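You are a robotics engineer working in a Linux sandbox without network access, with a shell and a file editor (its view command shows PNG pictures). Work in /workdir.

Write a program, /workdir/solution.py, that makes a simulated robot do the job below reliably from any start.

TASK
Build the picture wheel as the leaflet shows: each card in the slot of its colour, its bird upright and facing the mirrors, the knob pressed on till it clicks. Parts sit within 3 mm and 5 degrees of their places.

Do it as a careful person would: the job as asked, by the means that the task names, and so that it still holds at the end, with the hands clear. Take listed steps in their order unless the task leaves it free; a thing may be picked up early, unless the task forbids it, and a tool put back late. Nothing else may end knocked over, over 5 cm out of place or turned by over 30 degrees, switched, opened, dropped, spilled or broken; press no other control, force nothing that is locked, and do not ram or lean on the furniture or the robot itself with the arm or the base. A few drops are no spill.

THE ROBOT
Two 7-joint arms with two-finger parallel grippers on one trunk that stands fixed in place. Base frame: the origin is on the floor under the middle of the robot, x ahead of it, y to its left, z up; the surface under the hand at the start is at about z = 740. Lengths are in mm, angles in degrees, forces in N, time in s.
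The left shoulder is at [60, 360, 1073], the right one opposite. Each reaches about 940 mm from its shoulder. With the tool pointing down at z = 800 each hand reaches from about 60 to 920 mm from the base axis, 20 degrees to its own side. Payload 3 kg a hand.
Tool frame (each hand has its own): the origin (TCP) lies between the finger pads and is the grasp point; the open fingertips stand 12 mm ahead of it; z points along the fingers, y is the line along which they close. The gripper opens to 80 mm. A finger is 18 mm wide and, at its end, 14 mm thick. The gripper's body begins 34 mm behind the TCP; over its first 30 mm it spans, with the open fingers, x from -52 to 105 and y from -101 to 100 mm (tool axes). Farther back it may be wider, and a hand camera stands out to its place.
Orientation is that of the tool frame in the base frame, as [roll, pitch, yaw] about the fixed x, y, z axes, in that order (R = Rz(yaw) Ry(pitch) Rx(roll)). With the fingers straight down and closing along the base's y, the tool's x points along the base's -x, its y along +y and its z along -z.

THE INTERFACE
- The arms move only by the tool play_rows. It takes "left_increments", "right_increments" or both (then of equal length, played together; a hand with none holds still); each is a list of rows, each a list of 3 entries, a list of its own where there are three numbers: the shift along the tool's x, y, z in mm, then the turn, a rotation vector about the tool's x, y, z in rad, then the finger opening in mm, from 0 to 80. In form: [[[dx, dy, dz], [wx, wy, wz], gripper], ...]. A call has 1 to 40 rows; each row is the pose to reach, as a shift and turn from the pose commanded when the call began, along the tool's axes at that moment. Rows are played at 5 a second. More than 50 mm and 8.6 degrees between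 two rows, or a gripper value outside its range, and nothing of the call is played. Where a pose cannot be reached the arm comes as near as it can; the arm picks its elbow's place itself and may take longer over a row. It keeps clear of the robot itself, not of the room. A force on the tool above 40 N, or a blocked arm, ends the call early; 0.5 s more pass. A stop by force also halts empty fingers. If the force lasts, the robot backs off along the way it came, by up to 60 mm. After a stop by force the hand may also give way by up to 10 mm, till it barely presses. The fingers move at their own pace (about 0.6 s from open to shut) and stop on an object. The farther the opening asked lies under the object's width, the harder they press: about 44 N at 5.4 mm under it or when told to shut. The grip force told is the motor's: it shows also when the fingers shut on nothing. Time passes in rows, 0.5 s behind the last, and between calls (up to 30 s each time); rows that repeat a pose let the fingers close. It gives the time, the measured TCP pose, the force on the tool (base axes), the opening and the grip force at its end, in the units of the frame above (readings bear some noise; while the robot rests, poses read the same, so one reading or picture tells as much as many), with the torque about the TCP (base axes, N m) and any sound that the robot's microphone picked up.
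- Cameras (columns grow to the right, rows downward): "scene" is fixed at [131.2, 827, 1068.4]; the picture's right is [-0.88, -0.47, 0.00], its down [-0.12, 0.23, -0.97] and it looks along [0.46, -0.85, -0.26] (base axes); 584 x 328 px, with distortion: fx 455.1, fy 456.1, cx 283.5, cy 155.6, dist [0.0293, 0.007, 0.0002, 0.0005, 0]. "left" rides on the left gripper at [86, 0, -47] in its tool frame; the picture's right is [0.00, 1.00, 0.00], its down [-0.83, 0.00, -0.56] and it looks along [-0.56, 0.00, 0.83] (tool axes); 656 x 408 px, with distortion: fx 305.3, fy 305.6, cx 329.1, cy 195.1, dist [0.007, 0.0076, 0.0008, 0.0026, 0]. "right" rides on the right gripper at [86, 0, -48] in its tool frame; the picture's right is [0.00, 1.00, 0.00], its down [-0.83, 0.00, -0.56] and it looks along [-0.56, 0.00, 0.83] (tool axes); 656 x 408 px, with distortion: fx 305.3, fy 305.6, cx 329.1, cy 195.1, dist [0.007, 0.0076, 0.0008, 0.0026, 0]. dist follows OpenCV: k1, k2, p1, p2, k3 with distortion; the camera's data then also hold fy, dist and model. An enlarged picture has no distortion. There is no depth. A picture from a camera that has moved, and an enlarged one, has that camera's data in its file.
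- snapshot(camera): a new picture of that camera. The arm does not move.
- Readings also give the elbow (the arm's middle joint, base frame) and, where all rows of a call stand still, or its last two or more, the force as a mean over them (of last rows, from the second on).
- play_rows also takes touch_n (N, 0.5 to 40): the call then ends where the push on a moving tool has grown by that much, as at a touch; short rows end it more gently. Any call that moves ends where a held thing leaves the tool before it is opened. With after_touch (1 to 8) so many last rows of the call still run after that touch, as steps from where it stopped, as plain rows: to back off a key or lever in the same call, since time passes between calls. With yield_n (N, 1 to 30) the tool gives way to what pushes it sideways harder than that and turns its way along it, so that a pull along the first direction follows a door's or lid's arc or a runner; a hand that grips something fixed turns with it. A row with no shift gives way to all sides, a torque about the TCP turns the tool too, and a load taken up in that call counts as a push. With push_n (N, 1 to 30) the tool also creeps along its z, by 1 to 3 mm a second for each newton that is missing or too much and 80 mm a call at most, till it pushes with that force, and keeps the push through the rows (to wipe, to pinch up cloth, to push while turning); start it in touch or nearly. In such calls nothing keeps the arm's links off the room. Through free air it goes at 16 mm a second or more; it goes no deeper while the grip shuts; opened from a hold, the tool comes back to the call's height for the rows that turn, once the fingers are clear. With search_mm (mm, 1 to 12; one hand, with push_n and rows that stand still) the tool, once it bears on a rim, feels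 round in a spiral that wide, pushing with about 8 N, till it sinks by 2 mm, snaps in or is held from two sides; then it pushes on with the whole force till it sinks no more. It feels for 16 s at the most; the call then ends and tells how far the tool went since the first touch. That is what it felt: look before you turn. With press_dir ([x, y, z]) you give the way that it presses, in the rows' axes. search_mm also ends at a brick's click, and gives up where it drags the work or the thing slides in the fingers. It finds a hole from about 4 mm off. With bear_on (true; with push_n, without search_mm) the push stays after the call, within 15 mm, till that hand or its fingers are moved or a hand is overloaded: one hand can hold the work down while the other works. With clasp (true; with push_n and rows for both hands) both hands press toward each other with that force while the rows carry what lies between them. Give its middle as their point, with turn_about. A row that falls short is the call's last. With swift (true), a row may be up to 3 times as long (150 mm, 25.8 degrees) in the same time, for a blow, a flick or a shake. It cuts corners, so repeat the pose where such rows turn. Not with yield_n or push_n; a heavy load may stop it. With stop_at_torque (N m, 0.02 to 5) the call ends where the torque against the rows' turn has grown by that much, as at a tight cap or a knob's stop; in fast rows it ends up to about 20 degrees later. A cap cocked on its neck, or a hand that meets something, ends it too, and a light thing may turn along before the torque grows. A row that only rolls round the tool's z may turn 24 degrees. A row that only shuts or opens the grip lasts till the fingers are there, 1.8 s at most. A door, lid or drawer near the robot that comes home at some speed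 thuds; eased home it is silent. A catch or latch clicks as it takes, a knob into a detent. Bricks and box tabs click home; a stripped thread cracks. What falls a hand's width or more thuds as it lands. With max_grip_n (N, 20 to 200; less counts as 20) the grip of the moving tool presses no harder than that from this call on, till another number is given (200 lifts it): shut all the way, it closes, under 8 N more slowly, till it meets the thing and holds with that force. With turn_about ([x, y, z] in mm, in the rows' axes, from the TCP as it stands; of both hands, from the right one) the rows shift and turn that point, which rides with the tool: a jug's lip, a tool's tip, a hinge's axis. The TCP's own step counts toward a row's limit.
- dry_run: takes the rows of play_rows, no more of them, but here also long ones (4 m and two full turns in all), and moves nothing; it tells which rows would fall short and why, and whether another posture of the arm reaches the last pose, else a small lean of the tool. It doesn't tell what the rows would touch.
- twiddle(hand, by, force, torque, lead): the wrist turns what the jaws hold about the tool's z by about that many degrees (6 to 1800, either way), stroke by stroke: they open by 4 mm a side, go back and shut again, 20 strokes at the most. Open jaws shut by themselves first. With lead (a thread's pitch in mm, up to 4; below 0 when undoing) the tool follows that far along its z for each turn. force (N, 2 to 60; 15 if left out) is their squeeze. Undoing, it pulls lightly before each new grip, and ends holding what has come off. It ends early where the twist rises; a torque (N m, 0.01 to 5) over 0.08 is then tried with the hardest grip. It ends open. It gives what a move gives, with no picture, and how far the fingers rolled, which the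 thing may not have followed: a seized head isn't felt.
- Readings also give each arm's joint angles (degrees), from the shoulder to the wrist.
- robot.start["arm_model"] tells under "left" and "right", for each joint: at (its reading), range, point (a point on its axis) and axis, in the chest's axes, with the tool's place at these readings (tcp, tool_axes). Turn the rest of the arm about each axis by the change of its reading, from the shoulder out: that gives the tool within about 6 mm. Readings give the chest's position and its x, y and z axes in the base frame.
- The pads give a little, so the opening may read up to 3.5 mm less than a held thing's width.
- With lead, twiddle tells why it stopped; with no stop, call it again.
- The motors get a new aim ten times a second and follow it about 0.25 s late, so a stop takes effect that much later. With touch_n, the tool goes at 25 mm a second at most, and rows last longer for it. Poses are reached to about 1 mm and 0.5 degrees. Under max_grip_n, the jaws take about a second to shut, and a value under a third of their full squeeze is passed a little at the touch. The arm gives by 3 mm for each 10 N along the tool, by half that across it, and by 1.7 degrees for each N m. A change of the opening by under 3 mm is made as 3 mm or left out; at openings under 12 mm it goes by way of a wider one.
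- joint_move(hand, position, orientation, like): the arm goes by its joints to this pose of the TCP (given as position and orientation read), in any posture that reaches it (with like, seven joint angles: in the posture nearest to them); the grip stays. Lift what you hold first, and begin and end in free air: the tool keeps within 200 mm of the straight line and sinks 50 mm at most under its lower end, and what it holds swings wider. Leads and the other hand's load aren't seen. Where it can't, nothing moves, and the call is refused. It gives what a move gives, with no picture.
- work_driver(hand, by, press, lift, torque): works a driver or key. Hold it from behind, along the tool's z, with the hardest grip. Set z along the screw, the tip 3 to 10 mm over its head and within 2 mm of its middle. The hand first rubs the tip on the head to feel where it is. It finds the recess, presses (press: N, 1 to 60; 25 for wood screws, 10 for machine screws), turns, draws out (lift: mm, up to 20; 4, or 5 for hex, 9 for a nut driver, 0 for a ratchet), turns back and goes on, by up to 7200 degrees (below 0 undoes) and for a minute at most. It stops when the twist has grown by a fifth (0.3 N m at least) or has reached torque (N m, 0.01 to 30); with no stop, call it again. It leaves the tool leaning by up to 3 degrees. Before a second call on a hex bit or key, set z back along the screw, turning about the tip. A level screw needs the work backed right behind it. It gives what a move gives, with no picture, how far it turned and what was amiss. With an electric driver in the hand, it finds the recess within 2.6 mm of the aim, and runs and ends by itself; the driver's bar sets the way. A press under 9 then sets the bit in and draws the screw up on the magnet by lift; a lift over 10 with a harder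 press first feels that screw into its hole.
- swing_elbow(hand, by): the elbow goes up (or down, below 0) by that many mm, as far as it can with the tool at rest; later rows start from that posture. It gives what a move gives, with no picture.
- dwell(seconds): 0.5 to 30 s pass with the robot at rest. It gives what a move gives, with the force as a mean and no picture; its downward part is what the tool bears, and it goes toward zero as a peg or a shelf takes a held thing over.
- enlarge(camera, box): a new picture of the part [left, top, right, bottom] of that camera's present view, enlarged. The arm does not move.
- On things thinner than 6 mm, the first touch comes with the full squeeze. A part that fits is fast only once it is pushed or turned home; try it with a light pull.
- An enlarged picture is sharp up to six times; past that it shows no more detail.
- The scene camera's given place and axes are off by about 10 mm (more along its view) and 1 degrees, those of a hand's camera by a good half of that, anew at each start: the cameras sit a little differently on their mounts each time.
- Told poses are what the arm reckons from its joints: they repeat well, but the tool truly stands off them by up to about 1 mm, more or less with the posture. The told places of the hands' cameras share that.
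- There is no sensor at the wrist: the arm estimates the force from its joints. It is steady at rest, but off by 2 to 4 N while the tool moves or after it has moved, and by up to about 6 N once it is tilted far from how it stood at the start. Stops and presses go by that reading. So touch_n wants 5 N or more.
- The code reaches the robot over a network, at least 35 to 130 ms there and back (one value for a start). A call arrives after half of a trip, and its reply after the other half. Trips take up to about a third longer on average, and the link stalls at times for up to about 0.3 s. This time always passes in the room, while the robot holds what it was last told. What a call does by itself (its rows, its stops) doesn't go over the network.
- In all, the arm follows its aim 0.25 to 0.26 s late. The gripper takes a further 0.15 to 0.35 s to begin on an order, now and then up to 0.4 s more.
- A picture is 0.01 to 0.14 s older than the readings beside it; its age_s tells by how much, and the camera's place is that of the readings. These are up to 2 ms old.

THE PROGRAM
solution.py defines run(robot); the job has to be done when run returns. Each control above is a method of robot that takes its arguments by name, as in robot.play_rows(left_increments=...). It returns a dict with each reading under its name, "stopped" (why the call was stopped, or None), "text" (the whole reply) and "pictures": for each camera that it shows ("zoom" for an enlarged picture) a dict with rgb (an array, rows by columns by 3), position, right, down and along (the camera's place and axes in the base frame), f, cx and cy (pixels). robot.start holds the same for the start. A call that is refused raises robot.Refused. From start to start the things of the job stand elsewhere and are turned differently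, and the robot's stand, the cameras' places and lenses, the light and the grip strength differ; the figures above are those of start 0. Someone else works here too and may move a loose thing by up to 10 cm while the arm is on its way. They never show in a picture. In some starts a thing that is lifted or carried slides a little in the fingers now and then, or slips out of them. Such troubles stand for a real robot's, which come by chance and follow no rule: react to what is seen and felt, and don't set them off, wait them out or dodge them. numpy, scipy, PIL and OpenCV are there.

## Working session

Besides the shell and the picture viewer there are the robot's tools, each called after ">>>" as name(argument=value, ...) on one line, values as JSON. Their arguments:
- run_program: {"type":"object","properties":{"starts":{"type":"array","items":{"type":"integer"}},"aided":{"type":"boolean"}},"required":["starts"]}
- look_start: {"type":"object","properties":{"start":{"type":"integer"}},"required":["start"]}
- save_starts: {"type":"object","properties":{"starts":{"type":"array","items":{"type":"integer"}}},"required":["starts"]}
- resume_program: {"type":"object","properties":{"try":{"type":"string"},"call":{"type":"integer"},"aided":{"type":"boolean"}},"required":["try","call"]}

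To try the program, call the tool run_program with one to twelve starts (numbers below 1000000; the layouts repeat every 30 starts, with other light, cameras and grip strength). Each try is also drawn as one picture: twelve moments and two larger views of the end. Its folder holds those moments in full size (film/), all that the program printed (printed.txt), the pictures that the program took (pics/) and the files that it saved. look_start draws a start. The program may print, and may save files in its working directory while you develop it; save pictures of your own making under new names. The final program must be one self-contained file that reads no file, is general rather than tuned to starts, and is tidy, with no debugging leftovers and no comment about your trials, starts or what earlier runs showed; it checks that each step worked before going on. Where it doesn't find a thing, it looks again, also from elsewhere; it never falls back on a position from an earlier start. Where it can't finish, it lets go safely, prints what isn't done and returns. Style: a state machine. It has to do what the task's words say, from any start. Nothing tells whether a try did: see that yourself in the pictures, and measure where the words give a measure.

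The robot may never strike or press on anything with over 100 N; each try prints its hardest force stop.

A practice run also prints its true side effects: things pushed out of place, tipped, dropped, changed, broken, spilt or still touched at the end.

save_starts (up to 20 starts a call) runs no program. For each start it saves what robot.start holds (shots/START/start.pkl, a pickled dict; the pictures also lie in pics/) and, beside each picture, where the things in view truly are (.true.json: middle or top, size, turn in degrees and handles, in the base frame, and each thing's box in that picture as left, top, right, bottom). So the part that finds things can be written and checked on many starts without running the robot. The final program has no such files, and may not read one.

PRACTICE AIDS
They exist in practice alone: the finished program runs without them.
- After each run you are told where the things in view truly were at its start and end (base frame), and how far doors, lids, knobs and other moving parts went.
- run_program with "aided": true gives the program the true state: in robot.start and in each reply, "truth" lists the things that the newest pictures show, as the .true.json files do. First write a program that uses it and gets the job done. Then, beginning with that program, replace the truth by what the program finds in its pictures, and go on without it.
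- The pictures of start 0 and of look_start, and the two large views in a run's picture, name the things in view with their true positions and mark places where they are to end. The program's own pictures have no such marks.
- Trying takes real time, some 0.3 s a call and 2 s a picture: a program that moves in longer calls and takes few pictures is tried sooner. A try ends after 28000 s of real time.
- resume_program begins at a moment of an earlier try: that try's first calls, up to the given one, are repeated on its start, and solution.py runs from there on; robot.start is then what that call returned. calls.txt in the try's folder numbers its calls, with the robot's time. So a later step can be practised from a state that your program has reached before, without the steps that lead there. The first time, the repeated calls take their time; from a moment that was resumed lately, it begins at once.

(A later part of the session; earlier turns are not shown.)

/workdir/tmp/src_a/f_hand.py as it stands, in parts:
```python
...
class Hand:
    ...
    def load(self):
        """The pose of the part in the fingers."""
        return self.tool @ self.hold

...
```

```bash
cd /workdir && cat src/f_hand.py src/g_scene.py
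```

```text
# ---------------------------------------------------------------- moving a hand

WRIST, APPROACH = 150.0, 35.0


class Trouble(Exception):
    """A step did not go as it should."""


class Hand:
    """One arm with its gripper and camera. All hands share one list, whose item is the last reading."""

    def __init__(self, robot, name, readings):
        self.robot, self.name, self.readings = robot, name, readings
        self.side = 1 if name == "left" else -1
        self.shoulder = np.add(robot.start["chest position"], robot.start["arm_model"][name]["point"][0])
        picture = robot.start["pictures"][name]
        self.mount = Mount(picture, np.array(self.read("position")))
        self.lens = self.tool[:3, :3].T @ camera_axes(picture)
        self.f, self.middle = picture["f"], np.array([picture["cx"], picture["cy"]])
        self.size = np.array(picture["rgb"].shape[1::-1])
        self.opening = 80.0
        self.part, self.hold, self.hold_width = None, None, 0.0
        self.clicked = self.stuck = False

    def read(self, key):
        return self.readings[0][f"{self.name}_{key}"]

    @property
    def tool(self):
        axes = Rotation.from_euler("xyz", self.read("orientation"), degrees=True).as_matrix()
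        return pose(self.read("position") + self.mount.offset, axes)

    @property
    def width(self):
        return self.read("grip_width")

    @property
    def eye(self):
        """The camera's pose in the tool frame."""
        return pose(self.lens @ self.mount.place, self.lens @ self.mount.axes)

    @property
    def load(self):
        """The pose of the part in the fingers."""
        return self.tool @ self.hold

    def shapes(self):
        """Gripper and load, in the tool frame."""
        held = [shape.moved(self.hold, False) for shape in MODELS[self.part]] if self.part else []
        return fingers(max(self.width, self.opening)) + PALM + held

    def body(self):
        return Body(fingers(self.width) + PALM, self.tool)

    def heading(self, at):
        return bearing_of(at[:3, 3] - self.shoulder)

    def roll(self, at):
        """How far a pose turns the last joint from the middle of its range."""
        return wrap(yaw_of(at) - self.heading(at) + 45 * self.side)

    def swing(self, start, end):
        """The change of yaw between two poses, the way round that the wrist allows."""
        return self.roll(end) - self.roll(start) + self.heading(end) - self.heading(start)

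    def strain(self, at):
        """By how many millimetres and degrees a pose lies outside what the arm does with ease."""
        arm = carry(at, -Z * 207) - self.shoulder
        arm -= 88 * unit(arm - at[:3, 2] * (arm @ at[:3, 2]))
        length = np.linalg.norm(arm)
        dip = 12 + np.degrees(np.arccos(np.clip((length ** 2 + 393 ** 2 - 327 ** 2) / (2 * length * 393), -1, 1)))
        bent_back = 90 - angle(at[:3, 2], turn(np.cross(Z, arm), dip - 90) @ arm)
        return max(0, 240 - length, length - 706) + max(0, abs(self.roll(at)) - WRIST) + max(0, bent_back - 27)

    def note(self, reply):
        """Takes in the readings after a move; tells why that stopped, if it did."""
        self.readings[0] = reply
        self.clicked |= any(sound in str(reply.get("heard")) for sound in ("snap", "click"))
        if self.part and self.opening == 0 and self.width < 0.5 * self.hold_width:
            part, self.part = self.part, None
            raise Trouble(f"the {part} slipped out of the fingers")
        return reply["stopped"]

    def play(self, rows, **options):
        try:
            return self.note(self.robot.play_rows(**{f"{self.name}_increments": rows}, **options))
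        except self.robot.Refused as refusal:
            raise Trouble(f"a move was refused: {refusal}") from refusal

    def between(self, start, end, shares):
        """Poses on the way from start to end."""
        swing = self.swing(start, end)
        rest = Rotation.from_matrix(start[:3, :3].T @ turn(Z, -swing) @ end[:3, :3]).as_rotvec()
        return [pose(start[:3, 3] + share * (end[:3, 3] - start[:3, 3]),
                     turn(Z, share * swing) @ start[:3, :3] @ Rotation.from_rotvec(share * rest).as_matrix())
                for share in shares]

    def move(self, *targets, step=40.0, rest=0, **options):
        """Goes through the poses in straight lines, step mm a row and gently down; tells why it stopped, if it did."""
        path, last = [], self.tool
        for target in targets:
            swing = self.swing(last, target)
            bend = twist(pose(axes=turn(Z, swing)) @ last, target)
            drop = (last - target)[2, 3] * (target is targets[-1])
            count = int(np.ceil(max(gap(last, target) / step, drop / 15.0, (abs(swing) + bend) / 8.0, 1e-3)))
            path += self.between(last, target, np.arange(1, count + 1) / count)
            last = target
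        path += [last] * rest
        origin = self.tool
        while path:
            rows = []
            while path and len(rows) < 40 and (not rows or abs(self.swing(origin, path[0])) < 150):
                last = path.pop(0)
                change = inverse(origin) @ last
                rows.append([change[:3, 3].tolist(), Rotation.from_matrix(change[:3, :3]).as_rotvec().tolist(), self.opening])
            stopped = self.play(rows, **options)
            if stopped:
                return stopped
            origin = last
        return None

    def reach(self, *targets, within=5.0):
        """Like move, through free air: the last pose has to be reached."""
        for _ in range(2):
            stopped = self.move(*targets)
            if gap(self.tool, targets[-1]) < within and twist(self.tool, targets[-1]) < 0.6 * within:
                return
            if stopped:
                break
            targets = targets[-1:]
        self.stuck = not stopped
        raise Trouble(f"the {self.name} hand did not get where it should")

    def elbow_astray(self):
        joints = self.read("joint angles")
        return self.stuck or abs(joints[2]) > (70 if self.part else 30) or abs(joints[4]) > 115 or joints[5] < -25

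    def raise_elbow(self, at):
        """Goes to a pose in the arm's plain posture, the elbow on top, from which it creeps away as it works."""
        like = [-self.side * self.heading(at), 20, 0, 120, 0, 50, self.side * self.roll(at) - 45]
        orientation = Rotation.from_matrix(at[:3, :3]).as_euler("xyz", degrees=True)
        self.stuck = False
        with contextlib.suppress(self.robot.Refused):
            self.note(self.robot.joint_move(hand=self.name, position=(at[:3, 3] - self.mount.offset).tolist(),
                                            orientation=orientation.tolist(), like=like))

    def settle(self, target, within=0.45):
        """Takes out most of what is left between the tool and a pose."""
        for _ in range(4):
            if gap(self.tool, target) < within and twist(self.tool, target) < 0.5:
                return
            far = gap(self.tool, target) > 2 or twist(self.tool, target) > 2
            self.move(self.between(self.tool, target, [1.0 if far else 0.7])[0], step=12)

    def lower(self, target, touch=8.0, step=4.0):
        """Goes slowly to a pose till something is met; tells how far short of the pose that left it."""
        way = unit((target - self.tool)[:3, 3])
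        for _ in range(2):
            before = np.array(self.read("wrist_force"))
            stopped = self.move(target, step=step, touch_n=touch)
            left = (target - self.tool)[:3, 3] @ way
            if not stopped or left < 1.5 or np.linalg.norm(self.read("wrist_force") - before) > 0.5 * touch:
                break
        return left

    def stay(self, rows, **options):
        self.play([[[0.0] * 3, [0.0] * 3, self.opening]] * rows, **options)

    def feel_in(self, force):
        """Feels round for the hole that the load bears on, and pushes it down till it sinks no more."""
        self.stay(2, push_n=force, search_mm=3, press_dir=(self.tool[:3, :3].T @ -Z).tolist())

    def grip(self, opening, force=None):
        self.opening = float(opening)
        self.stay(2, **({"max_grip_n": force} if force else {}))

    def release(self, opening):
        self.part = None
        self.grip(min(opening, 80.0))

    def let_go(self, back=APPROACH):
        self.release(self.width + 13)
        self.move(self.tool @ pose(-Z * back), step=12)

    def vantage(self, point, distance, yaw, pitch):
        """The tool's pose from which the camera looks straight at a point."""
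        axes = tool_axes(yaw, pitch)
        return pose(point - axes @ (self.eye[:3, 3] + distance * self.eye[:3, 2]), axes)

    def look(self, point=None, radius=None, hidden=()):
        """A picture that holds a ball of this radius round a point, or else the whole view."""
        half, middle = self.size / 2, self.size / 2
        if point is not None:
            local = carry(inverse(self.tool @ self.eye), point)
            if local[2] > 20:
                slant = np.linalg.norm(local) / local[2]
                half = half * np.clip(radius * slant * self.f / local[2] / half[1], 1 / 6, 1)
                middle = np.clip(self.middle + self.f * local[:2] / local[2], half, self.size - half)
        return self.crop(middle - half, middle + half, hidden)

    def scan(self, closely, hidden):
        """The whole view and then, if asked, its four quarters."""
        yield self.look(hidden=hidden)
        for corner in itertools.product((0, 0.45), repeat=2) if closely else ():
            yield self.crop(self.size * corner, self.size * np.add(corner, 0.55), hidden)

    def crop(self, low, high, hidden):
        corners = np.round(np.concatenate([low, high])).astype(int).tolist()
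        picture = self.robot.enlarge(camera=self.name, box=corners)["pictures"]["zoom"]
        return View(picture, self.read("position"), self.mount, [Body(fingers(self.width), self.tool), *hidden])


# ---------------------------------------------------------------- what is known of the table

# For each kind of thing: the height and the radius of its patch of colour, seen from above.
PATCH = {"foot": (8, 58), "platter": (14, 58), "drum": (56, 32), "bearing": (12, 14), "knob": (15, 12),
         **dict.fromkeys(COLOURS, (40, 24))}
FALLEN = (15, 15, 15, 12, 12, 12)


class Scene:
    """The poses last measured, and what has been built so far. The foot's yaw is the platter's."""

    def __init__(self):
        self.table, self.corners, self.leaflet = 740.0, np.zeros((0, 2)), None
        self.at, self.holders, self.built = {}, {}, []
        self.wheel_shapes = list(MODELS["foot"])

    @staticmethod
    def on_foot(name):
        """A part's place in the frame of the foot."""
        if name in COLOURS:
            return pose(Z * SEAT["platter"]) @ SLOTS[COLOURS.index(name)]
        return pose(Z * SEAT[name])

    def seat(self, name):
        return self.at["foot"] @ self.on_foot(name)

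    def set_built(self, names):
        self.built = list(names)
        self.wheel_shapes = MODELS["foot"] + [shape.moved(self.on_foot(name), name == "platter" or shape.mark == "brass")
                                              for name in self.built for shape in MODELS[name]]

    def wheel(self, slack=0.0):
        """The foot with all that is built on it."""
        at = pose((*self.at["foot"][:2, 3], self.table), turn(Z, bearing_of(self.at["foot"][:3, 0])))
        return Body(self.wheel_shapes, at, (slack, slack, slack / 3, 0.15, 0.15, 2 * slack * ("platter" in self.built)))

    def shapes(self, name):
        return self.wheel_shapes if name == "foot" else MODELS[name] + [HOLDER] * (name in COLOURS)

    def bodies(self, but=None):
        found = [Body(self.shapes(name), at) for name, at in self.at.items() if name != but and name not in self.built]
        return found + [self.leaflet] * (self.leaflet is not None)

    def obstacles(self, but=None):
        bodies = self.bodies(but) + [Body([HOLDER], at) for name, at in self.holders.items() if name != but]
        return np.vstack([cloud(body.shapes, body.pose) for body in bodies] + [np.zeros((1, 3))])

    def over_table(self, view):
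        """Adds what a view shows of the table to its known corners, and marks the pixels that look onto it."""
        green, _, places = from_above(view, stain("table", view.rgb), self.table, 5.0)
        points = np.vstack([self.corners, places[cv2.morphologyEx(np.uint8(green > 0.9), cv2.MORPH_OPEN, np.ones((7, 7), np.uint8)) > 0, :2]])
        pixels = np.stack(np.meshgrid(*map(np.arange, view.size)), axis=-1)
        if len(points) < 3:
            return np.ones(pixels.shape[:2], bool)
        hull = ConvexHull(points)
        self.corners = points[hull.vertices]
        return (view.on_level(pixels, self.table)[..., :2] @ hull.equations[:, :2].T + hull.equations[:, 2]).max(axis=-1) < 3

    def lies(self, name, spot):
        """The ways in which a thing may lie near a spot, as bodies to be fitted."""
        if name == "foot":
            height, slack = 0, (12, 12, 3, 0.1, 0.1, 8)
            ways = [turn(Z, yaw) for yaw in ((0, 15, 30) if "platter" in self.built else (0,))]
        elif name == "knob":
            height, slack, ways = 16, (12, 12, 6, 0, 0, 0), [np.eye(3)]
        elif name == "bearing":
            height, slack = 11, (12, 12, 6, 15, 15, 0)
            ways = [np.eye(3)] + [turn(toward(heading), 35) for heading in range(0, 360, 60)]
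        elif name in COLOURS:
            height, slack, ways = BOARD, (15, 15, 0.7, 1, 2, 12), [turn(Z, yaw) for yaw in (172, 188)]
        else:
            tilt = 7 if name == "drum" else 2
            height, slack, ways = 5, (12, 12, 4, tilt, tilt, 10), [turn(Z, yaw) for yaw in (0, 11, 22, 34)]
        return [Body(self.shapes(name), pose((*spot[:2], self.table + height), axes), slack) for axes in ways]

    def falls(self, name, centre):
        """The ways in which a card or the drum may have fallen, with its centre at a point."""
        if name == "drum":
            ways = [turn(Z, yaw) @ turn(Y, 90) for yaw in range(0, 360, 20)] + [turn(Z, yaw) @ turn(Y, 180) for yaw in (0, 15, 30)]
        else:
            ways = [turn(Z, yaw) @ turn(Y, tilt) for yaw in range(0, 360, 20) for tilt in (-90, -55, 55, 90) if tilt < 90 or yaw < 180]
        return [Body(MODELS[name], pose(centre, axes) @ pose(-Z * 26), FALLEN) for axes in ways]

    def recognise(self, views, name, bodies, reach):
        """The best fit of any of these bodies to the views."""
        among = self.bodies(but=name)
        best = max((fit(views, [body], reach, among, rounds=4) for body in bodies), key=lambda body: body.quality ** 2 * body.support)
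        fit(views, [best], 1.5, among, loose=0.4, rounds=4)
        if name == "platter" or (name == "foot" and "platter" in self.built):
            lift = self.on_foot("platter") if name == "foot" else pose()
            platter = Body(MODELS["platter"], best.pose @ lift)
            best.quality *= red_first(views, platter, among + [best]) > 0.3
            best.pose = platter.pose @ inverse(lift)
        return best

    def recognise_loose(self, views, name, bodies, reach):
        """Like recognise, but a fit that rests on few edges, or sinks into the table or the wheel, is worth nothing."""
        body = self.recognise(views, name, bodies, reach)
        depth = self.table - lowest(body.shapes, body.pose)
        if name in COLOURS:
            solid = [shape for shape in self.wheel_shapes if shape.mark != "vivid"]
            depth = max(depth, -clearance(solid, self.at["foot"], cloud(body.shapes, body.pose)))
        body.quality *= body.support > 20 * len(views) and depth < (2.9 if self.built and len(views) > 1 else 12)
        return body

    def identify(self, views, name, rough, reach):
        """The thing near a rough pose, as it usually stands or else as it may have fallen."""
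        usual = self.lies(name, rough[:3, 3])
        may_fall = name in COLOURS + ("drum",)
        if not may_fall or angle(rough[:3, 2], Z) < 20:
            usual.append(Body(usual[0].shapes, rough, usual[0].slack))
        body = self.recognise_loose(views, name, usual, reach)
        if may_fall and body.quality < 0.7:
            flips = CARD_FLIPS if name in COLOURS else [pose(), pose(Z * 50, turn(X, 180))]
            ways = self.falls(name, carry(rough, Z * 26)) + [Body(MODELS[name], rough @ flip, FALLEN) for flip in flips]
            fallen = self.recognise_loose(views, name, ways, 1.5 * reach)
            body = fallen if fallen.quality > body.quality + 0.1 else body
        return body

    def sightings(self, view, name, fallen=False):
        """What may be the thing in a wide view, the likeliest first."""
        kind = "platter" if name == "foot" and "platter" in self.built else name
        height, radius = PATCH[kind]
        level = self.table + height + (SEAT["platter"] if kind != name else 0)
        if name in COLOURS and "platter" in self.built:
            alike = [Body([Shape(SLOT_BLOCK)], self.seat(name))] + [self.leaflet] * (self.leaflet is not None)
        else:
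            alike = [body for body in self.bodies(but=name) if HOLDER not in body.shapes]
        found = []
        for spot in spots_of(view, kind, level, radius, 4, self.over_table(view) & ~covered(view, alike)):
            found.append(self.recognise([view], name, self.lies(name, spot), 16))
            if fallen and found[-1].quality < 0.7 and name in COLOURS + ("drum",):
                on_wheel = np.linalg.norm((spot - self.at["foot"][:3, 3])[:2]) < 100
                for rest in (36,) if name == "drum" else (6, 65)[:1 + on_wheel]:
                    found.append(self.recognise_loose([view], name, self.falls(name, view.on_level(view.project(spot), self.table + rest)), 20))
        return sorted((body for body in found if body.quality > 0.3), key=lambda body: -body.quality)

    def seated_fit(self, views, name):
        """The part as the views show it, in its place on the wheel or caught a little above it."""
        built = self.built
        self.set_built([each for each in built if each != name])
        wheel = fit(views, [self.wheel(1.5)], 4, self.bodies(but="foot") + [Body(MODELS[name], self.seat(name))], loose=0.6)
        if wheel.quality > GOOD:
            self.at["foot"] = wheel.pose
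        seat = self.seat(name)
        if name in COLOURS:
            home = [Body(MODELS[name], seat @ pose(axes=turn(Y, lean)), (0.4, 0.8, 0.5, 1, 2, 1)) for lean in (0, -5, 5)]
            high = [Body(MODELS[name], shifted(seat, Z * up), (1.5, 2, 2, 4, 3, 3)) for up in (4, 9)]
        else:
            turns = [turn(Z, yaw) for yaw in {"platter": (0, 15, 30), "drum": (0, 15, 30)}.get(name, (0,))]
            tilt, spin = (0, 0) if name == "knob" else (1.5, 6)
            home = [Body(MODELS[name], seat @ pose(axes=each), (0.7, 0.7, 2, tilt, tilt, spin)) for each in turns]
            high = [Body(MODELS[name], seat @ pose(Z * up, each), (1.5, 1.5, 5, 2 * tilt, 2 * tilt, spin))
                    for up in {"knob": (5, 10), "drum": (11, 22, 50)}.get(name, (15, 30, 45, 60, 75)) for each in turns]
        part = self.recognise(views, name, home, 3)
        if part.quality < 0.7:
            other = self.recognise(views, name, high, 6)
            part = other if other.quality > part.quality + 0.08 else part
        self.set_built(built)
        return part

    def is_seated(self, name, part):
        off = carry(inverse(self.seat(name)), part.place)
        upright = name == "knob" or angle(part.pose[:3, 2], Z) < (8 if name in COLOURS else 4)
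        return part.quality > GOOD and upright and np.hypot(*off[:2]) < 2.5 and off[2] < 2.2
```

```bash
cd /workdir && cat src/b_models.py src/c_parts.py; cat dev/hooks.py
```

```text
# ---------------------------------------------------------------- what the parts look like

# For each colour of card, in the order of the slots: its hue, the spread of that, and the bounds of its strength.
HUES = {"red": (1, 11, 0.52, 2), "orange": (23, 10, 0.55, 2), "yellow": (47, 11, 0.55, 2), "green": (115, 28, 0.3, 2),
        "teal": (179, 22, 0.3, 2), "blue": (224, 20, 0.3, 2), "purple": (279, 22, 0.3, 2), "pink": (336, 22, 0.17, 0.76)}
COLOURS = tuple(HUES)


def logs(rgb):
    return np.log(np.asarray(rgb, np.float32) + 8)


def hue_and_strength(rgb):
    rgb = np.asarray(rgb, np.float32)
    red, green, blue = rgb[..., 0], rgb[..., 1], rgb[..., 2]
    hue = cv2.cvtColor(rgb.reshape(-1, 1, 3), cv2.COLOR_RGB2HSV)[:, 0, 0].reshape(red.shape)
    high, low = np.maximum(np.maximum(red, green), blue), np.minimum(np.minimum(red, green), blue)
    return hue, (high - low) / (high + 12)


def cue(name, rgb):
    """A measure that is about 1 higher on the named kind of surface than round it."""
    if name in HUES:
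        hue, strength = hue_and_strength(rgb)
        middle, spread, weak, strong = HUES[name]
        return np.clip(np.minimum(strength - weak, strong - strength) / 0.18, 0, 1) * np.clip(1.6 - np.abs(wrap(hue - middle)) / spread, 0, 1)
    if name.startswith("not "):
        return -cue(name[4:], rgb)
    if name == "vivid":
        return hue_and_strength(rgb)[1] * 4.0
    log = logs(rgb)
    red, green, blue = log[..., 0], log[..., 1], log[..., 2]
    if name == "dark":
        return -(red + green + blue) * 0.8
    if name == "brass":
        return (green - blue) * 2.5
    return (red - green) * (3.5 if name == "wood" else 2.0)


class Shape:
    """A convex solid, or a one-sided flat patch, and the cue that marks its outline.

    With glancing, the outline counts only if the view does, or does not, glance along the +x side.
    """

    def __init__(self, points, mark=None, facing=None, glancing=None):
        self.points, self.mark, self.facing, self.glancing = np.asarray(points, float), mark, facing, glancing
        self.cloud = None
        self.planes = None if facing is not None else np.unique(ConvexHull(self.points).equations.round(5), axis=0)
        self.centre = self.points.mean(axis=0)
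        self.radius = np.linalg.norm(self.points - self.centre, axis=1).max()

    def moved(self, to, marked=True):
        facing = None if self.facing is None else to[:3, :3] @ self.facing
        return Shape(carry(to, self.points), self.mark if marked else None, facing)


def ring(radius, z, sides=48):
    steps = (np.arange(sides) + 0.5) * 2 * np.pi / sides
    return np.column_stack([radius * np.cos(steps), radius * np.sin(steps), np.full(sides, z)])


def lathe(*profile, sides=48):
    return np.vstack([ring(radius, z, sides) for radius, z in profile])


def octagon(*profile):
    return lathe(*[(half / np.cos(np.pi / 8), z) for half, z in profile], sides=8)


def box(xs, ys, zs):
    return np.array([(x, y, z) for x in xs for y in ys for z in zs], float)


def sphere(radius, count=300):
    z = 1 - (2 * np.arange(count) + 1) / count
    around = np.arange(count) * np.pi * (3 - np.sqrt(5))
    return radius * np.column_stack([np.sqrt(1 - z * z) * np.cos(around), np.sqrt(1 - z * z) * np.sin(around), z])


# Each part's z is its axis. Bearing and knob have their origin in the middle, the others at the foot.
# A card's x points out of its picture, the knob's hole opens toward -z, and the red slot lies at +x.
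TIP_HEIGHT, SLOT_RADIUS, DISC, SLOT_DEPTH, CARD_HEIGHT = 119.0, 70.0, 6.0, 9.0, 52.0
SEAT = {"bearing": 35.0, "platter": 40.0, "drum": 46.0, "knob": 121.0}
UNDERSIDE = {"bearing": 5.0, "knob": 11.0}
BOARD = 8.0

TIP = Shape(lathe((3, 109), (3, 118), (2, TIP_HEIGHT), sides=24), "any")
SPINDLE = [Shape(lathe((4, 30), (4, 109), sides=24), "any"), TIP]
SLOTS = [pose(axes=turn(Z, -45 * k)) @ pose((SLOT_RADIUS, 0, DISC), turn(Z, 180)) for k in range(8)]
SLOT_BLOCK = box((-6.8, 6.8), (-23.5, 23.5), (0, SLOT_DEPTH))
HOLDER = Shape(box((-5.5, 5.5), (-23.5, 23.5), (0, SLOT_DEPTH)))
MODELS = {
    "foot": [Shape(lathe((59.8, 0), (60, 1), (60, 8), (55, 11.8)), "wood"), Shape(lathe((17, 12), (17, 30)))] + SPINDLE,
    "bearing": [Shape(lathe((13.4, -5), (14, -4.4), (14, 4.4), (13.4, 5)), "brass"),
                Shape(ring(5.4, 5, 32), "any", Z), Shape(ring(5.4, -5, 32), "any", -Z)],
    "platter": [Shape(octagon((15, DISC), (15, 28))), Shape(lathe((85, 0), (85, 5), (84, DISC)), "dark")]
               + [Shape(carry(slot, SLOT_BLOCK), "vivid") for slot in SLOTS],
    "drum": [Shape(octagon((33.3, 3.2), (33.3, 46.7))), Shape(octagon((34, 46.7), (34, 50)), "dark"),
             Shape(lathe((12.9, 50), (12.9, 61.3), (12.2, 62)), "brass"), Shape(octagon((33.9, 0.05), (33.9, 3.2)), "any"),
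             Shape(octagon((16.4, 0)), "dark", -Z)],
    "knob": [Shape(sphere(11.98), "ball")],
}
for _colour in COLOURS:
    MODELS[_colour] = [Shape(box((-1.5, 1.5), (-19.9, 19.9), (0.05, CARD_HEIGHT - 0.05)), _colour, None, False),
                       Shape(box((1.6,), (-17.15, 17.15), (12.9, 49.05)), "not " + _colour, X, False),
                       Shape(box((-1.5, 1.6), (-19.9, 19.9), (CARD_HEIGHT,)), _colour, Z, True),
                       *(Shape(box((-1.5, 1.6), (y,), (0, CARD_HEIGHT)), _colour, np.sign(y) * Y, True) for y in (-20, 20))]
MIDDLE = {"foot": 59.0, "bearing": 0.0, "platter": 10.0, "drum": 45.0, "knob": 0.0, **dict.fromkeys(COLOURS, 28.0)}
EXTENT = {"foot": 75.0, "bearing": 24.0, "platter": 92.0, "drum": 52.0, "knob": 21.0, **dict.fromkeys(COLOURS, 38.0)}

PALM = [Shape(box((-23, 23), (-102, 102), (-34, -100))), Shape(box((-53, -28), (-22, 22), (-44, -90))),
        Shape(box((66, 106), (-17, 17), (-29, -68))), Shape(box((20, 75), (-10, 10), (-46, -85))),
        Shape(lathe((52, -95), (60, -260), sides=8))]


@functools.lru_cache(maxsize=64)
def fingers(opening):
    inner = opening / 2
    pad = box((-9.5, 9.5), (inner - 0.3, inner + 14), (-9, 12))
    shank = np.vstack([box((-10.5, 10.5), (inner + 6, inner + 16), (-9,)), box((-12, 12), (inner + 6, inner + 32), (-34,))])
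    return [Shape(points * (1, side, 1)) for side in (1, -1) for points in (pad, shank)]


# For each part: the height of the grasp point in its frame, and the force of the grip.
GRIPS = {"bearing": (8.5, 30), "platter": (25, 50), "drum": (46, 40), "knob": (7.0, 60), **dict.fromkeys(COLOURS, (47, 30))}
CARD_FLIPS = [pose(Z * CARD_HEIGHT / 2, axes) @ pose(-Z * CARD_HEIGHT / 2) for axes in (np.eye(3), turn(X, 180), turn(Y, 180), turn(Z, 180))]


def grips(name):
    """Ways to take a part other than the knob, as poses of the tool in its frame."""
    height = GRIPS[name][0]
    if name in COLOURS:
        for flip in CARD_FLIPS:
            yield flip @ pose(Z * height, tool_axes(-90))
            yield from (flip @ pose(Z * 22, turn(X, 90)) @ pose(Z * 15, tool_axes(yaw)) for yaw in (90, -90))
            for (z, spin), pitch in itertools.product(((18, 0), (18, 180), (26, 90)), (0, 14, -22, -42)):
                tips = pose((2, 0, z), turn(X, spin) @ tool_axes(0, 90 + pitch))
                yield flip @ tips @ pose((-7 * np.sign(pitch), 0, -11.8))
        return
    for end in [pose()] + [pose(Z * 50, turn(X, 180))] * (name == "drum"):
        for yaw, pitch in itertools.product(range(0, 360, 5 if name == "bearing" else 45), (0, 12, -12, 24, -24)):
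            yield end @ pose(Z * (height + abs(pitch) / 8 * (name != "drum")), tool_axes(yaw, pitch))
            if name == "drum" and abs(pitch) < 20:
                yield end @ pose(Z * 13, tool_axes(yaw, 90 + pitch)) @ pose(-Z * 8)


def span(name, hold):
    """The width of a part between the fingers, and the opening with which they go round it."""
    width = float(np.ptp(carry(hold, MODELS[name][0].points)[:, 1]))
    return width, min(80.0, width + 14)


def by_edges(name, hold):
    return name in COLOURS and abs(hold[1, 0]) < 0.7


def lean(hold):
    """How far a tool is from pointing down the axis of what it holds."""
    return angle(hold[:3, 2], -Z)


def middle_of(name, at):
    return carry(at, Z * MIDDLE[name])


def lowest(shapes, at):
    return min(carry(at, shape.points)[:, 2].min() for shape in shapes)


def cloud(shapes, at):
    """Points a few millimetres apart on the edges and faces of solid shapes."""
    parts = []
    for shape in shapes:
        if shape.planes is not None:
            if shape.cloud is None:
                corners = shape.points[ConvexHull(shape.points).simplices]
                steps = int(np.clip(np.ptp(shape.points, axis=0).max() / 4, 2, 60))
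                mixes = np.array([(i, j, steps - i - j) for i in range(steps + 1) for j in range(steps + 1 - i)]) / steps
                points = np.vstack([shape.points, (mixes @ corners).reshape(-1, 3)])
                cell = max(3.0, np.ptp(shape.points, axis=0).max() / 35)
                shape.cloud = points[np.unique(np.round(points / cell), axis=0, return_index=True)[1]]
            parts.append(shape.cloud)
    return carry(at, np.vstack(parts))


def clearance(shapes, at, points):
    """Roughly how far these solids, at a pose, stay from a cloud of points."""
    local = carry(inverse(at), points)
    least = 50.0
    for shape in shapes:
        near = local[np.all((local > shape.points.min(axis=0) - 50) & (local < shape.points.max(axis=0) + 50), axis=1)]
        if len(near) and shape.planes is not None:
            least = min(least, (near @ shape.planes[:, :3].T + shape.planes[:, 3]).max(axis=1).min())
    return least



# ================= dev hooks (not part of the final program)
import pickle as _pk, time as _time, traceback as _tb
np.set_printoptions(precision=1, suppress=True, linewidth=200)
_TN = {'foot': 'walnut wheel foot', 'bearing': 'brass bearing', 'platter': 'slotted platter', 'drum': 'mirror drum', 'knob': 'ball knob'}
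_LOG, _TRUTH, _OUT = [], {}, []
def _say(*a):
    _OUT.append(' '.join(str(x) for x in a))
    if globals().get('_LIVE'): print(_OUT[-1])
class _Rec:
    def __init__(s, r): s.r, s.start, s.Refused, s.clock = r, r.start, r.Refused, 0; _LOG.append(('start', {}, r.start))
    def __getattr__(s, m):
        def call(**kw):
            try: rep = getattr(s.r, m)(**kw)
            except s.Refused as e:
                _LOG.append((m, kw, str(e))); _say('  REFUSED', e); raise
            lite = dict(rep)
            if 'pictures' in rep: lite['pictures'] = {k: {a: b for a, b in p.items() if a != 'rgb'} for k, p in rep['pictures'].items()}
            _LOG.append((m, kw, lite)); s.clock = rep.get('clock', s.clock)
            for t in rep.get('truth') or []: _TRUTH[t['name']] = (t, len(_LOG) - 1)
            if m != 'enlarge':
                extra = [l for l in rep['text'].split('\n') if not l.startswith(('left_', 'right_', 'chest', 'clock', 'stops so far')) and 'joints allow' not in l and l.strip()]
                if extra:
                    h = 'left' if 'left_increments' in kw else 'right'
                    _say('  #%d' % (len(_LOG) - 1), h, rep.get(h + '_position'), 'F', rep.get(h + '_wrist_force'), 'w', rep.get(h + '_grip_width'), ' | '.join(extra)[:200])
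            return rep
        return call
def _vs(name, at):
    t, n = _TRUTH.get(_TN.get(name, name + ' bird card'), (None, 0))
    if t is None or n < len(_LOG) - 3: return ''
    mid = {'foot': 59.5, 'bearing': 0, 'platter': 14, 'drum': 31, 'knob': 0}.get(name, 26)
    per = {'platter': 360, 'drum': 45}.get(name, 360); off = {'platter': 90, 'drum': 0}.get(name, -90)
    yaw = '' if name in ('foot', 'bearing', 'knob') else 'dyaw %.1f' % wrap(bearing_of(at[:3, 0]) - t['yaw'] - off, per)
    return 'ERR %s tilt %.0f/%s %s' % (carry(at, Z * mid) - t['centre'], angle(at[:3, 2], Z), t['tilt'], yaw)
def _wrap(cls, m, after):
    f = getattr(cls, m)
    def g(s, *a, **k):
        r = f(s, *a, **k); after(s, r, *a, **k); return r
    setattr(cls, m, g)
_wrap(Job, 'measure', lambda s, r, hand, name, rough: _say('  measure', name, r, s.scene.at[name][:3, 3] if r else rough[:3, 3], _vs(name, s.scene.at[name]) if r else '', 'q %.2f' % _LASTFIT[0][0].quality))
def _rel(s):
    a, b = _TRUTH.get(_TN.get(s.name, s.name + ' bird card')), _TRUTH.get(_TN['foot'])
    if not a or not b: return ''
    mid = {'bearing': 0, 'platter': 14, 'drum': 31, 'knob': 0}.get(s.name, 26)
    return 'REL %s' % (carry(s.hand.load, Z * mid) - a[0]['centre'] - carry(s.scene.at['foot'], Z * 59.5) + b[0]['centre'])
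_wrap(Job, 'refit_load', lambda s, r, *a, **k: _say('  load moved %.1f' % r, 'hold', s.hand.hold[:3, 3], 'lean %.1f' % angle(s.hand.hold[:3, 2], -Z), _rel(s), 'q', [round(float(b.quality), 2) for b in _LASTFIT[0]]))
_wrap(Scene, 'seated_fit', lambda s, r, views, name: _say('  at seat', name, 'q %.2f' % r.quality, 'off', (inverse(s.seat(name)) @ r.pose)[:3, 3], 'lean %.1f' % angle(r.pose[:3, 2], Z), 'yaw %.1f' % wrap(bearing_of(r.pose[:3, 0]) - bearing_of(s.seat(name)[:3, 0]), 45), _vs(name, r.pose)))
_wrap(Job, 'calibrate', lambda s, r, hand: _say('  calibrated', hand.name, hand.eye[:3, 3], s.scene.at['foot'][:3, 3], _vs('foot', s.scene.at['foot']), 'q %.2f' % _LASTFIT[0][0].quality))
_wrap(Job, 'best_grasp', lambda s, r, h, n: r[1] is not None and _say('  grasp at', h.name, r[1][:3, 3], 'yaw %.0f' % wrap(yaw_of(r[1])), 'lean %.0f' % angle(r[1][:3, 2], -Z), 'cost %.0f' % r[0]))
_wrap(Job, 'best_meeting', lambda s, r: r and _say('  meeting: giver yaw %.0f lean %.0f, taker yaw %.0f lean %.0f' % (yaw_of(r[0]), angle(r[0][:3, 2], -Z), yaw_of(r[0] @ r[1]), angle((r[0] @ r[1])[:3, 2], -Z)), 'alpha %.0f -> %.0f' % (angle(s.hand.hold[:3, 2], -Z), angle(r[1][:3, 2], -s.hand.hold[:3, 2]))))
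_wrap(Job, 'take', lambda s, r, hand, *a: _say('  took', hand.name, hand.width, hand.read('wrist_force'), hand.read('joint angles')))
_wrap(Job, 'straighten', lambda s, r, c: _say('  straightened', c))
_wrap(Job, 'twist_drum', lambda s, r, by, back: _say('  twisted drum %.1f' % by))
_wrap(Hand, 'lower', lambda s, r, *a, **k: _say('  lower left %.1f' % r, 'F', s.read('wrist_force')))
_wrap(Hand, 'raise_elbow', lambda s, r, at: _say('  elbow', s.name, _LOG[-2][2].get(s.name + '_joint angles'), '->', s.read('joint angles')))
_wrap(Hand, 'stay', lambda s, r, n, **k: 'push_n' in k and _say('  pushed', s.read('position'), s.read('wrist_force'), s.clicked))
_LASTFIT = [None]; _FITS = []
_fit = fit
def fit(views, bodies, *a, **k):
    r = _fit(views, bodies, *a, **k); _LASTFIT[0] = bodies
    if globals().get('_LIVE') and not __import__('os').environ.get('NOFITS'): _FITS.append((len(_LOG) - 1 - _SKEW[0], views, [Body(b.shapes, b.pose) for b in bodies], [b.quality for b in bodies], list(k.get('among', a[1] if len(a) > 1 else ())), [v.error.copy() for v in views]))
    return r
_fh = find_hole
def find_hole(view, centre):
    w, sc = _fh(view, centre); _say('  hole', w * 10, 'alpha %.0f score %.2f' % (angle(w, -Z), sc), _TRUTH.get('ball knob', ({},))[0].get('tilt')); return w, sc
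_SNAPS = []; _DEFAULTS = dict(rechecked=set(), blocked=[], in_doubt=False, order=list(ORDER))
import copy as _copy
def _snap(j):
    plain = lambda o, skip: {k: v for k, v in vars(o).items() if k not in skip}
    lf = j.scene.leaflet
    return _copy.deepcopy(dict(job=plain(j, ('left', 'right', 'hand', 'other', 'scene', 'views')), hand=j.hand.name, scene=plain(j.scene, ('leaflet', 'wheel_shapes')),
        leaflet=None if lf is None else (lf.shapes[0].points, lf.pose), hands={h.name: (plain(h, ('robot', 'readings', 'mount')), vars(h.mount)) for h in (j.left, j.right)}))
def _restore(robot, d):
    j = Job.__new__(Job); readings = [robot.start]
    if not globals().get('_RESUMED_READING') is None and 'left_position' not in robot.start: readings = [_RESUMED_READING]
    for n, (hv, mv) in d['hands'].items():
        h = Hand.__new__(Hand); vars(h).update(hv); h.robot, h.readings = robot, readings; h.shoulder = np.array([60., 360 * h.side, 1073]); h.clicked = hv.get('clicked', False); h.stuck = hv.get('stuck', False); h.mount = Mount.__new__(Mount); vars(h.mount).update(mv); setattr(j, n, h)
    j.scene = Scene(); vars(j.scene).update(d['scene']); j.scene.set_built(j.scene.built)
    if d['leaflet']: j.scene.leaflet = Body([Shape(d['leaflet'][0])], d['leaflet'][1])
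    vars(j).update(globals().get('_DEFAULTS', {})); vars(j).update(d['job']); j.views = []; j.hand = getattr(j, d['hand']); j.other = j.partner(j.hand)
    return j
def _state(m):
    f = getattr(Job, m)
    def g(s):
        _say('[%s %s] #%d t=%.0f' % (m, s.name, len(_LOG) - 1, s.left.robot.clock))
        _SNAPS.append((len(_LOG) - 1, m, _snap(s)))
        try: return f(s)
        except Trouble as e:
            _say('  TROUBLE', e, '#%d' % (len(_LOG) - 1), 'q', [round(float(b.quality), 2) for b in _LASTFIT[0] or []]); raise
    setattr(Job, m, g)
for _m in 'survey locate grasp inspect_card inspect_knob set_down aim insert check turn_wheel review recover give_up finish press hand_over push_down'.split():
    if hasattr(Job, _m): _state(_m)
_RESUMES = []
def _pick(robot):
    global _RESUME, _RESUMED_READING
    if _RESUMES: _RESUME, _RESUMED_READING, _ = min(_RESUMES, key=lambda e: abs(e[2] - robot.start['clock']))
def run(robot):
    global _JOB
    _pick(robot)
    rec = _Rec(robot); t0 = _time.process_time()
    try:
        if globals().get('_RESUME'):
            _JOB = _restore(rec, _RESUME[2]); _JOB.run(getattr(_JOB, _RESUME[1]))
        else:
            _JOB = Job(rec); _JOB.run()
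    except Exception as e:
        if globals().get('_LIVE'): raise
        _say(_tb.format_exc()); print(_tb.format_exc()[-600:])
    finally:
        if not globals().get('_LIVE'):
            _pk.dump(_LOG, open('rec.pkl', 'wb')); _pk.dump(_SNAPS, open('snaps.pkl', 'wb')); open('trace.txt', 'w').write('\n'.join(_OUT) + '\n')
            print('calls', len(_LOG), 'clock', rec.clock, 'cpu %.0f' % (_time.process_time() - t0))
```

```bash
cd /workdir && cat dev/ed.py | head -30; ls shots | head -40; python - <<'E'
import json,glob
for s in range(30):
    T={}
    for f in glob.glob(f'shots/{s}/pics/*.true.json'):
        d=json.load(open(f))
        for t in (d if isinstance(d,list) else d.get('things',[])): T[t['name']]=t
    print(s, [(k[:8],[round(x) for x in v.get('centre',v.get('top',[0,0,0]))]) for k,v in T.items() if any(w in k for w in ('foot','leaf','knob','drum'))])
E
```

```text
J,E,F,H,S,A,C,M=('/workdir/src/'+n for n in ('h_job.py','e_find.py','d_fit.py','f_hand.py','g_scene.py','a_head.py','c_parts.py','b_models.py'))
K='/workdir/dev/hooks.py'
def sub(path, old, new):
    s=open(path).read()
    assert s.count(old)==1, (path, old[:70], s.count(old))
    open(path,'w').write(s.replace(old,new))
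def cut(path, start, end, new):
    s=open(path).read(); assert s.count(start)==1,(start,s.count(start)); a=s.index(start); b=s.index(end,a+1)
    open(path,'w').write(s[:a]+new+s[b:])
0
1
10
11
12
13
14
15
16
17
18
19
2
20
21
22
23
24
25
26
27
28
29
3
4
5
6
7
8
9
0 [('walnut w', [531, 58, 799]), ('mirror d', [623, -138, 779]), ('ball kno', [389, -161, 751])]
1 [('walnut w', [632, 30, 799]), ('mirror d', [698, -277, 779]), ('ball kno', [633, -333, 759])]
2 [('walnut w', [454, 73, 799]), ('mirror d', [694, -70, 775]), ('ball kno', [717, -301, 759])]
3 [('walnut w', [485, 90, 799]), ('mirror d', [651, -201, 779]), ('ball kno', [705, -382, 751])]
4 [('walnut w', [372, -8, 799]), ('mirror d', [549, -187, 779]), ('ball kno', [640, -293, 751]), ('picture ', [830, 159, 873])]
5 [('walnut w', [518, 30, 799]), ('mirror d', [551, -103, 779]), ('ball kno', [584, -326, 751])]
6 [('walnut w', [604, -21, 799]), ('mirror d', [681, -288, 779]), ('ball kno', [702, -375, 759]), ('picture ', [932, -19, 873])]
7 [('walnut w', [428, 14, 799]), ('mirror d', [655, -59, 771]), ('ball kno', [671, -320, 751])]
8 [('walnut w', [631, 74, 799]), ('mirror d', [736, -70, 775]), ('ball kno', [466, -206, 751])]
9 [('walnut w', [372, 26, 799]), ('mirror d', [606, -91, 777]), ('ball kno', [615, -260, 759]), ('picture ', [852, -7, 873])]
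10 [('walnut w', [662, 4, 799]), ('mirror d', [809, -223, 779]), ('ball kno', [557, -292, 751])]
11 [('walnut w', [501, 96, 799]), ('mirror d', [693, -132, 779]), ('ball kno', [623, -277, 759])]
12 [('walnut w', [600, 43, 799]), ('mirror d', [775, -154, 779]), ('ball kno', [539, -149, 759])]
13 [('walnut w', [514, -46, 799]), ('mirror d', [651, -170, 779]), ('ball kno', [774, -253, 751]), ('picture ', [1004, 37, 873])]
14 [('walnut w', [566, 17, 799]), ('mirror d', [797, -109, 778]), ('ball kno', [544, -286, 751])]
15 [('walnut w', [574, 90, 799]), ('mirror d', [593, -189, 779]), ('ball kno', [713, -263, 751]), ('picture ', [906, -4, 873])]
16 [('walnut w', [485, 64, 799]), ('mirror d', [673, -153, 779]), ('ball kno', [455, -293, 759])]
17 [('walnut w', [514, -75, 799]), ('mirror d', [650, -353, 779]), ('ball kno', [573, -375, 759]), ('picture ', [854, -65, 873])]
18 [('walnut w', [653, 21, 799]), ('mirror d', [731, -207, 779]), ('ball kno', [701, -317, 759]), ('picture ', [965, 40, 873])]
19 [('walnut w', [617, -73, 799]), ('mirror d', [809, -240, 779]), ('ball kno', [799, -430, 752])]
20 [('walnut w', [610, 85, 799]), ('mirror d', [752, -67, 776]), ('ball kno', [519, -261, 759]), ('picture ', [985, 34, 873])]
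21 [('walnut w', [459, 71, 799]), ('mirror d', [579, -115, 779]), ('ball kno', [674, -145, 751])]
22 [('walnut w', [579, -29, 799]), ('mirror d', [738, -145, 771]), ('ball kno', [572, -368, 759])]
23 [('walnut w', [379, 49, 799]), ('mirror d', [526, -92, 777]), ('ball kno', [546, -265, 759]), ('picture ', [816, 168, 873])]
24 [('walnut w', [507, -45, 799]), ('mirror d', [642, -184, 779]), ('ball kno', [552, -352, 759]), ('picture ', [862, 29, 873])]
25 [('walnut w', [411, 96, 799]), ('mirror d', [595, -189, 779]), ('ball kno', [491, -318, 759]), ('picture ', [809, 27, 873])]
26 [('walnut w', [572, 44, 799]), ('mirror d', [590, -185, 779]), ('ball kno', [395, -342, 751]), ('picture ', [841, 136, 873])]
27 [('walnut w', [440, 74, 799]), ('mirror d', [582, -127, 779]), ('ball kno', [361, -361, 751]), ('picture ', [852, -15, 873])]
28 [('walnut w', [437, 39, 799]), ('mirror d', [554, -113, 779]), ('ball kno', [589, -329, 751]), ('picture ', [812, -50, 873])]
29 [('walnut w', [517, 66, 799]), ('mirror d', [497, -97, 777]), ('ball kno', [623, -202, 751])]
```

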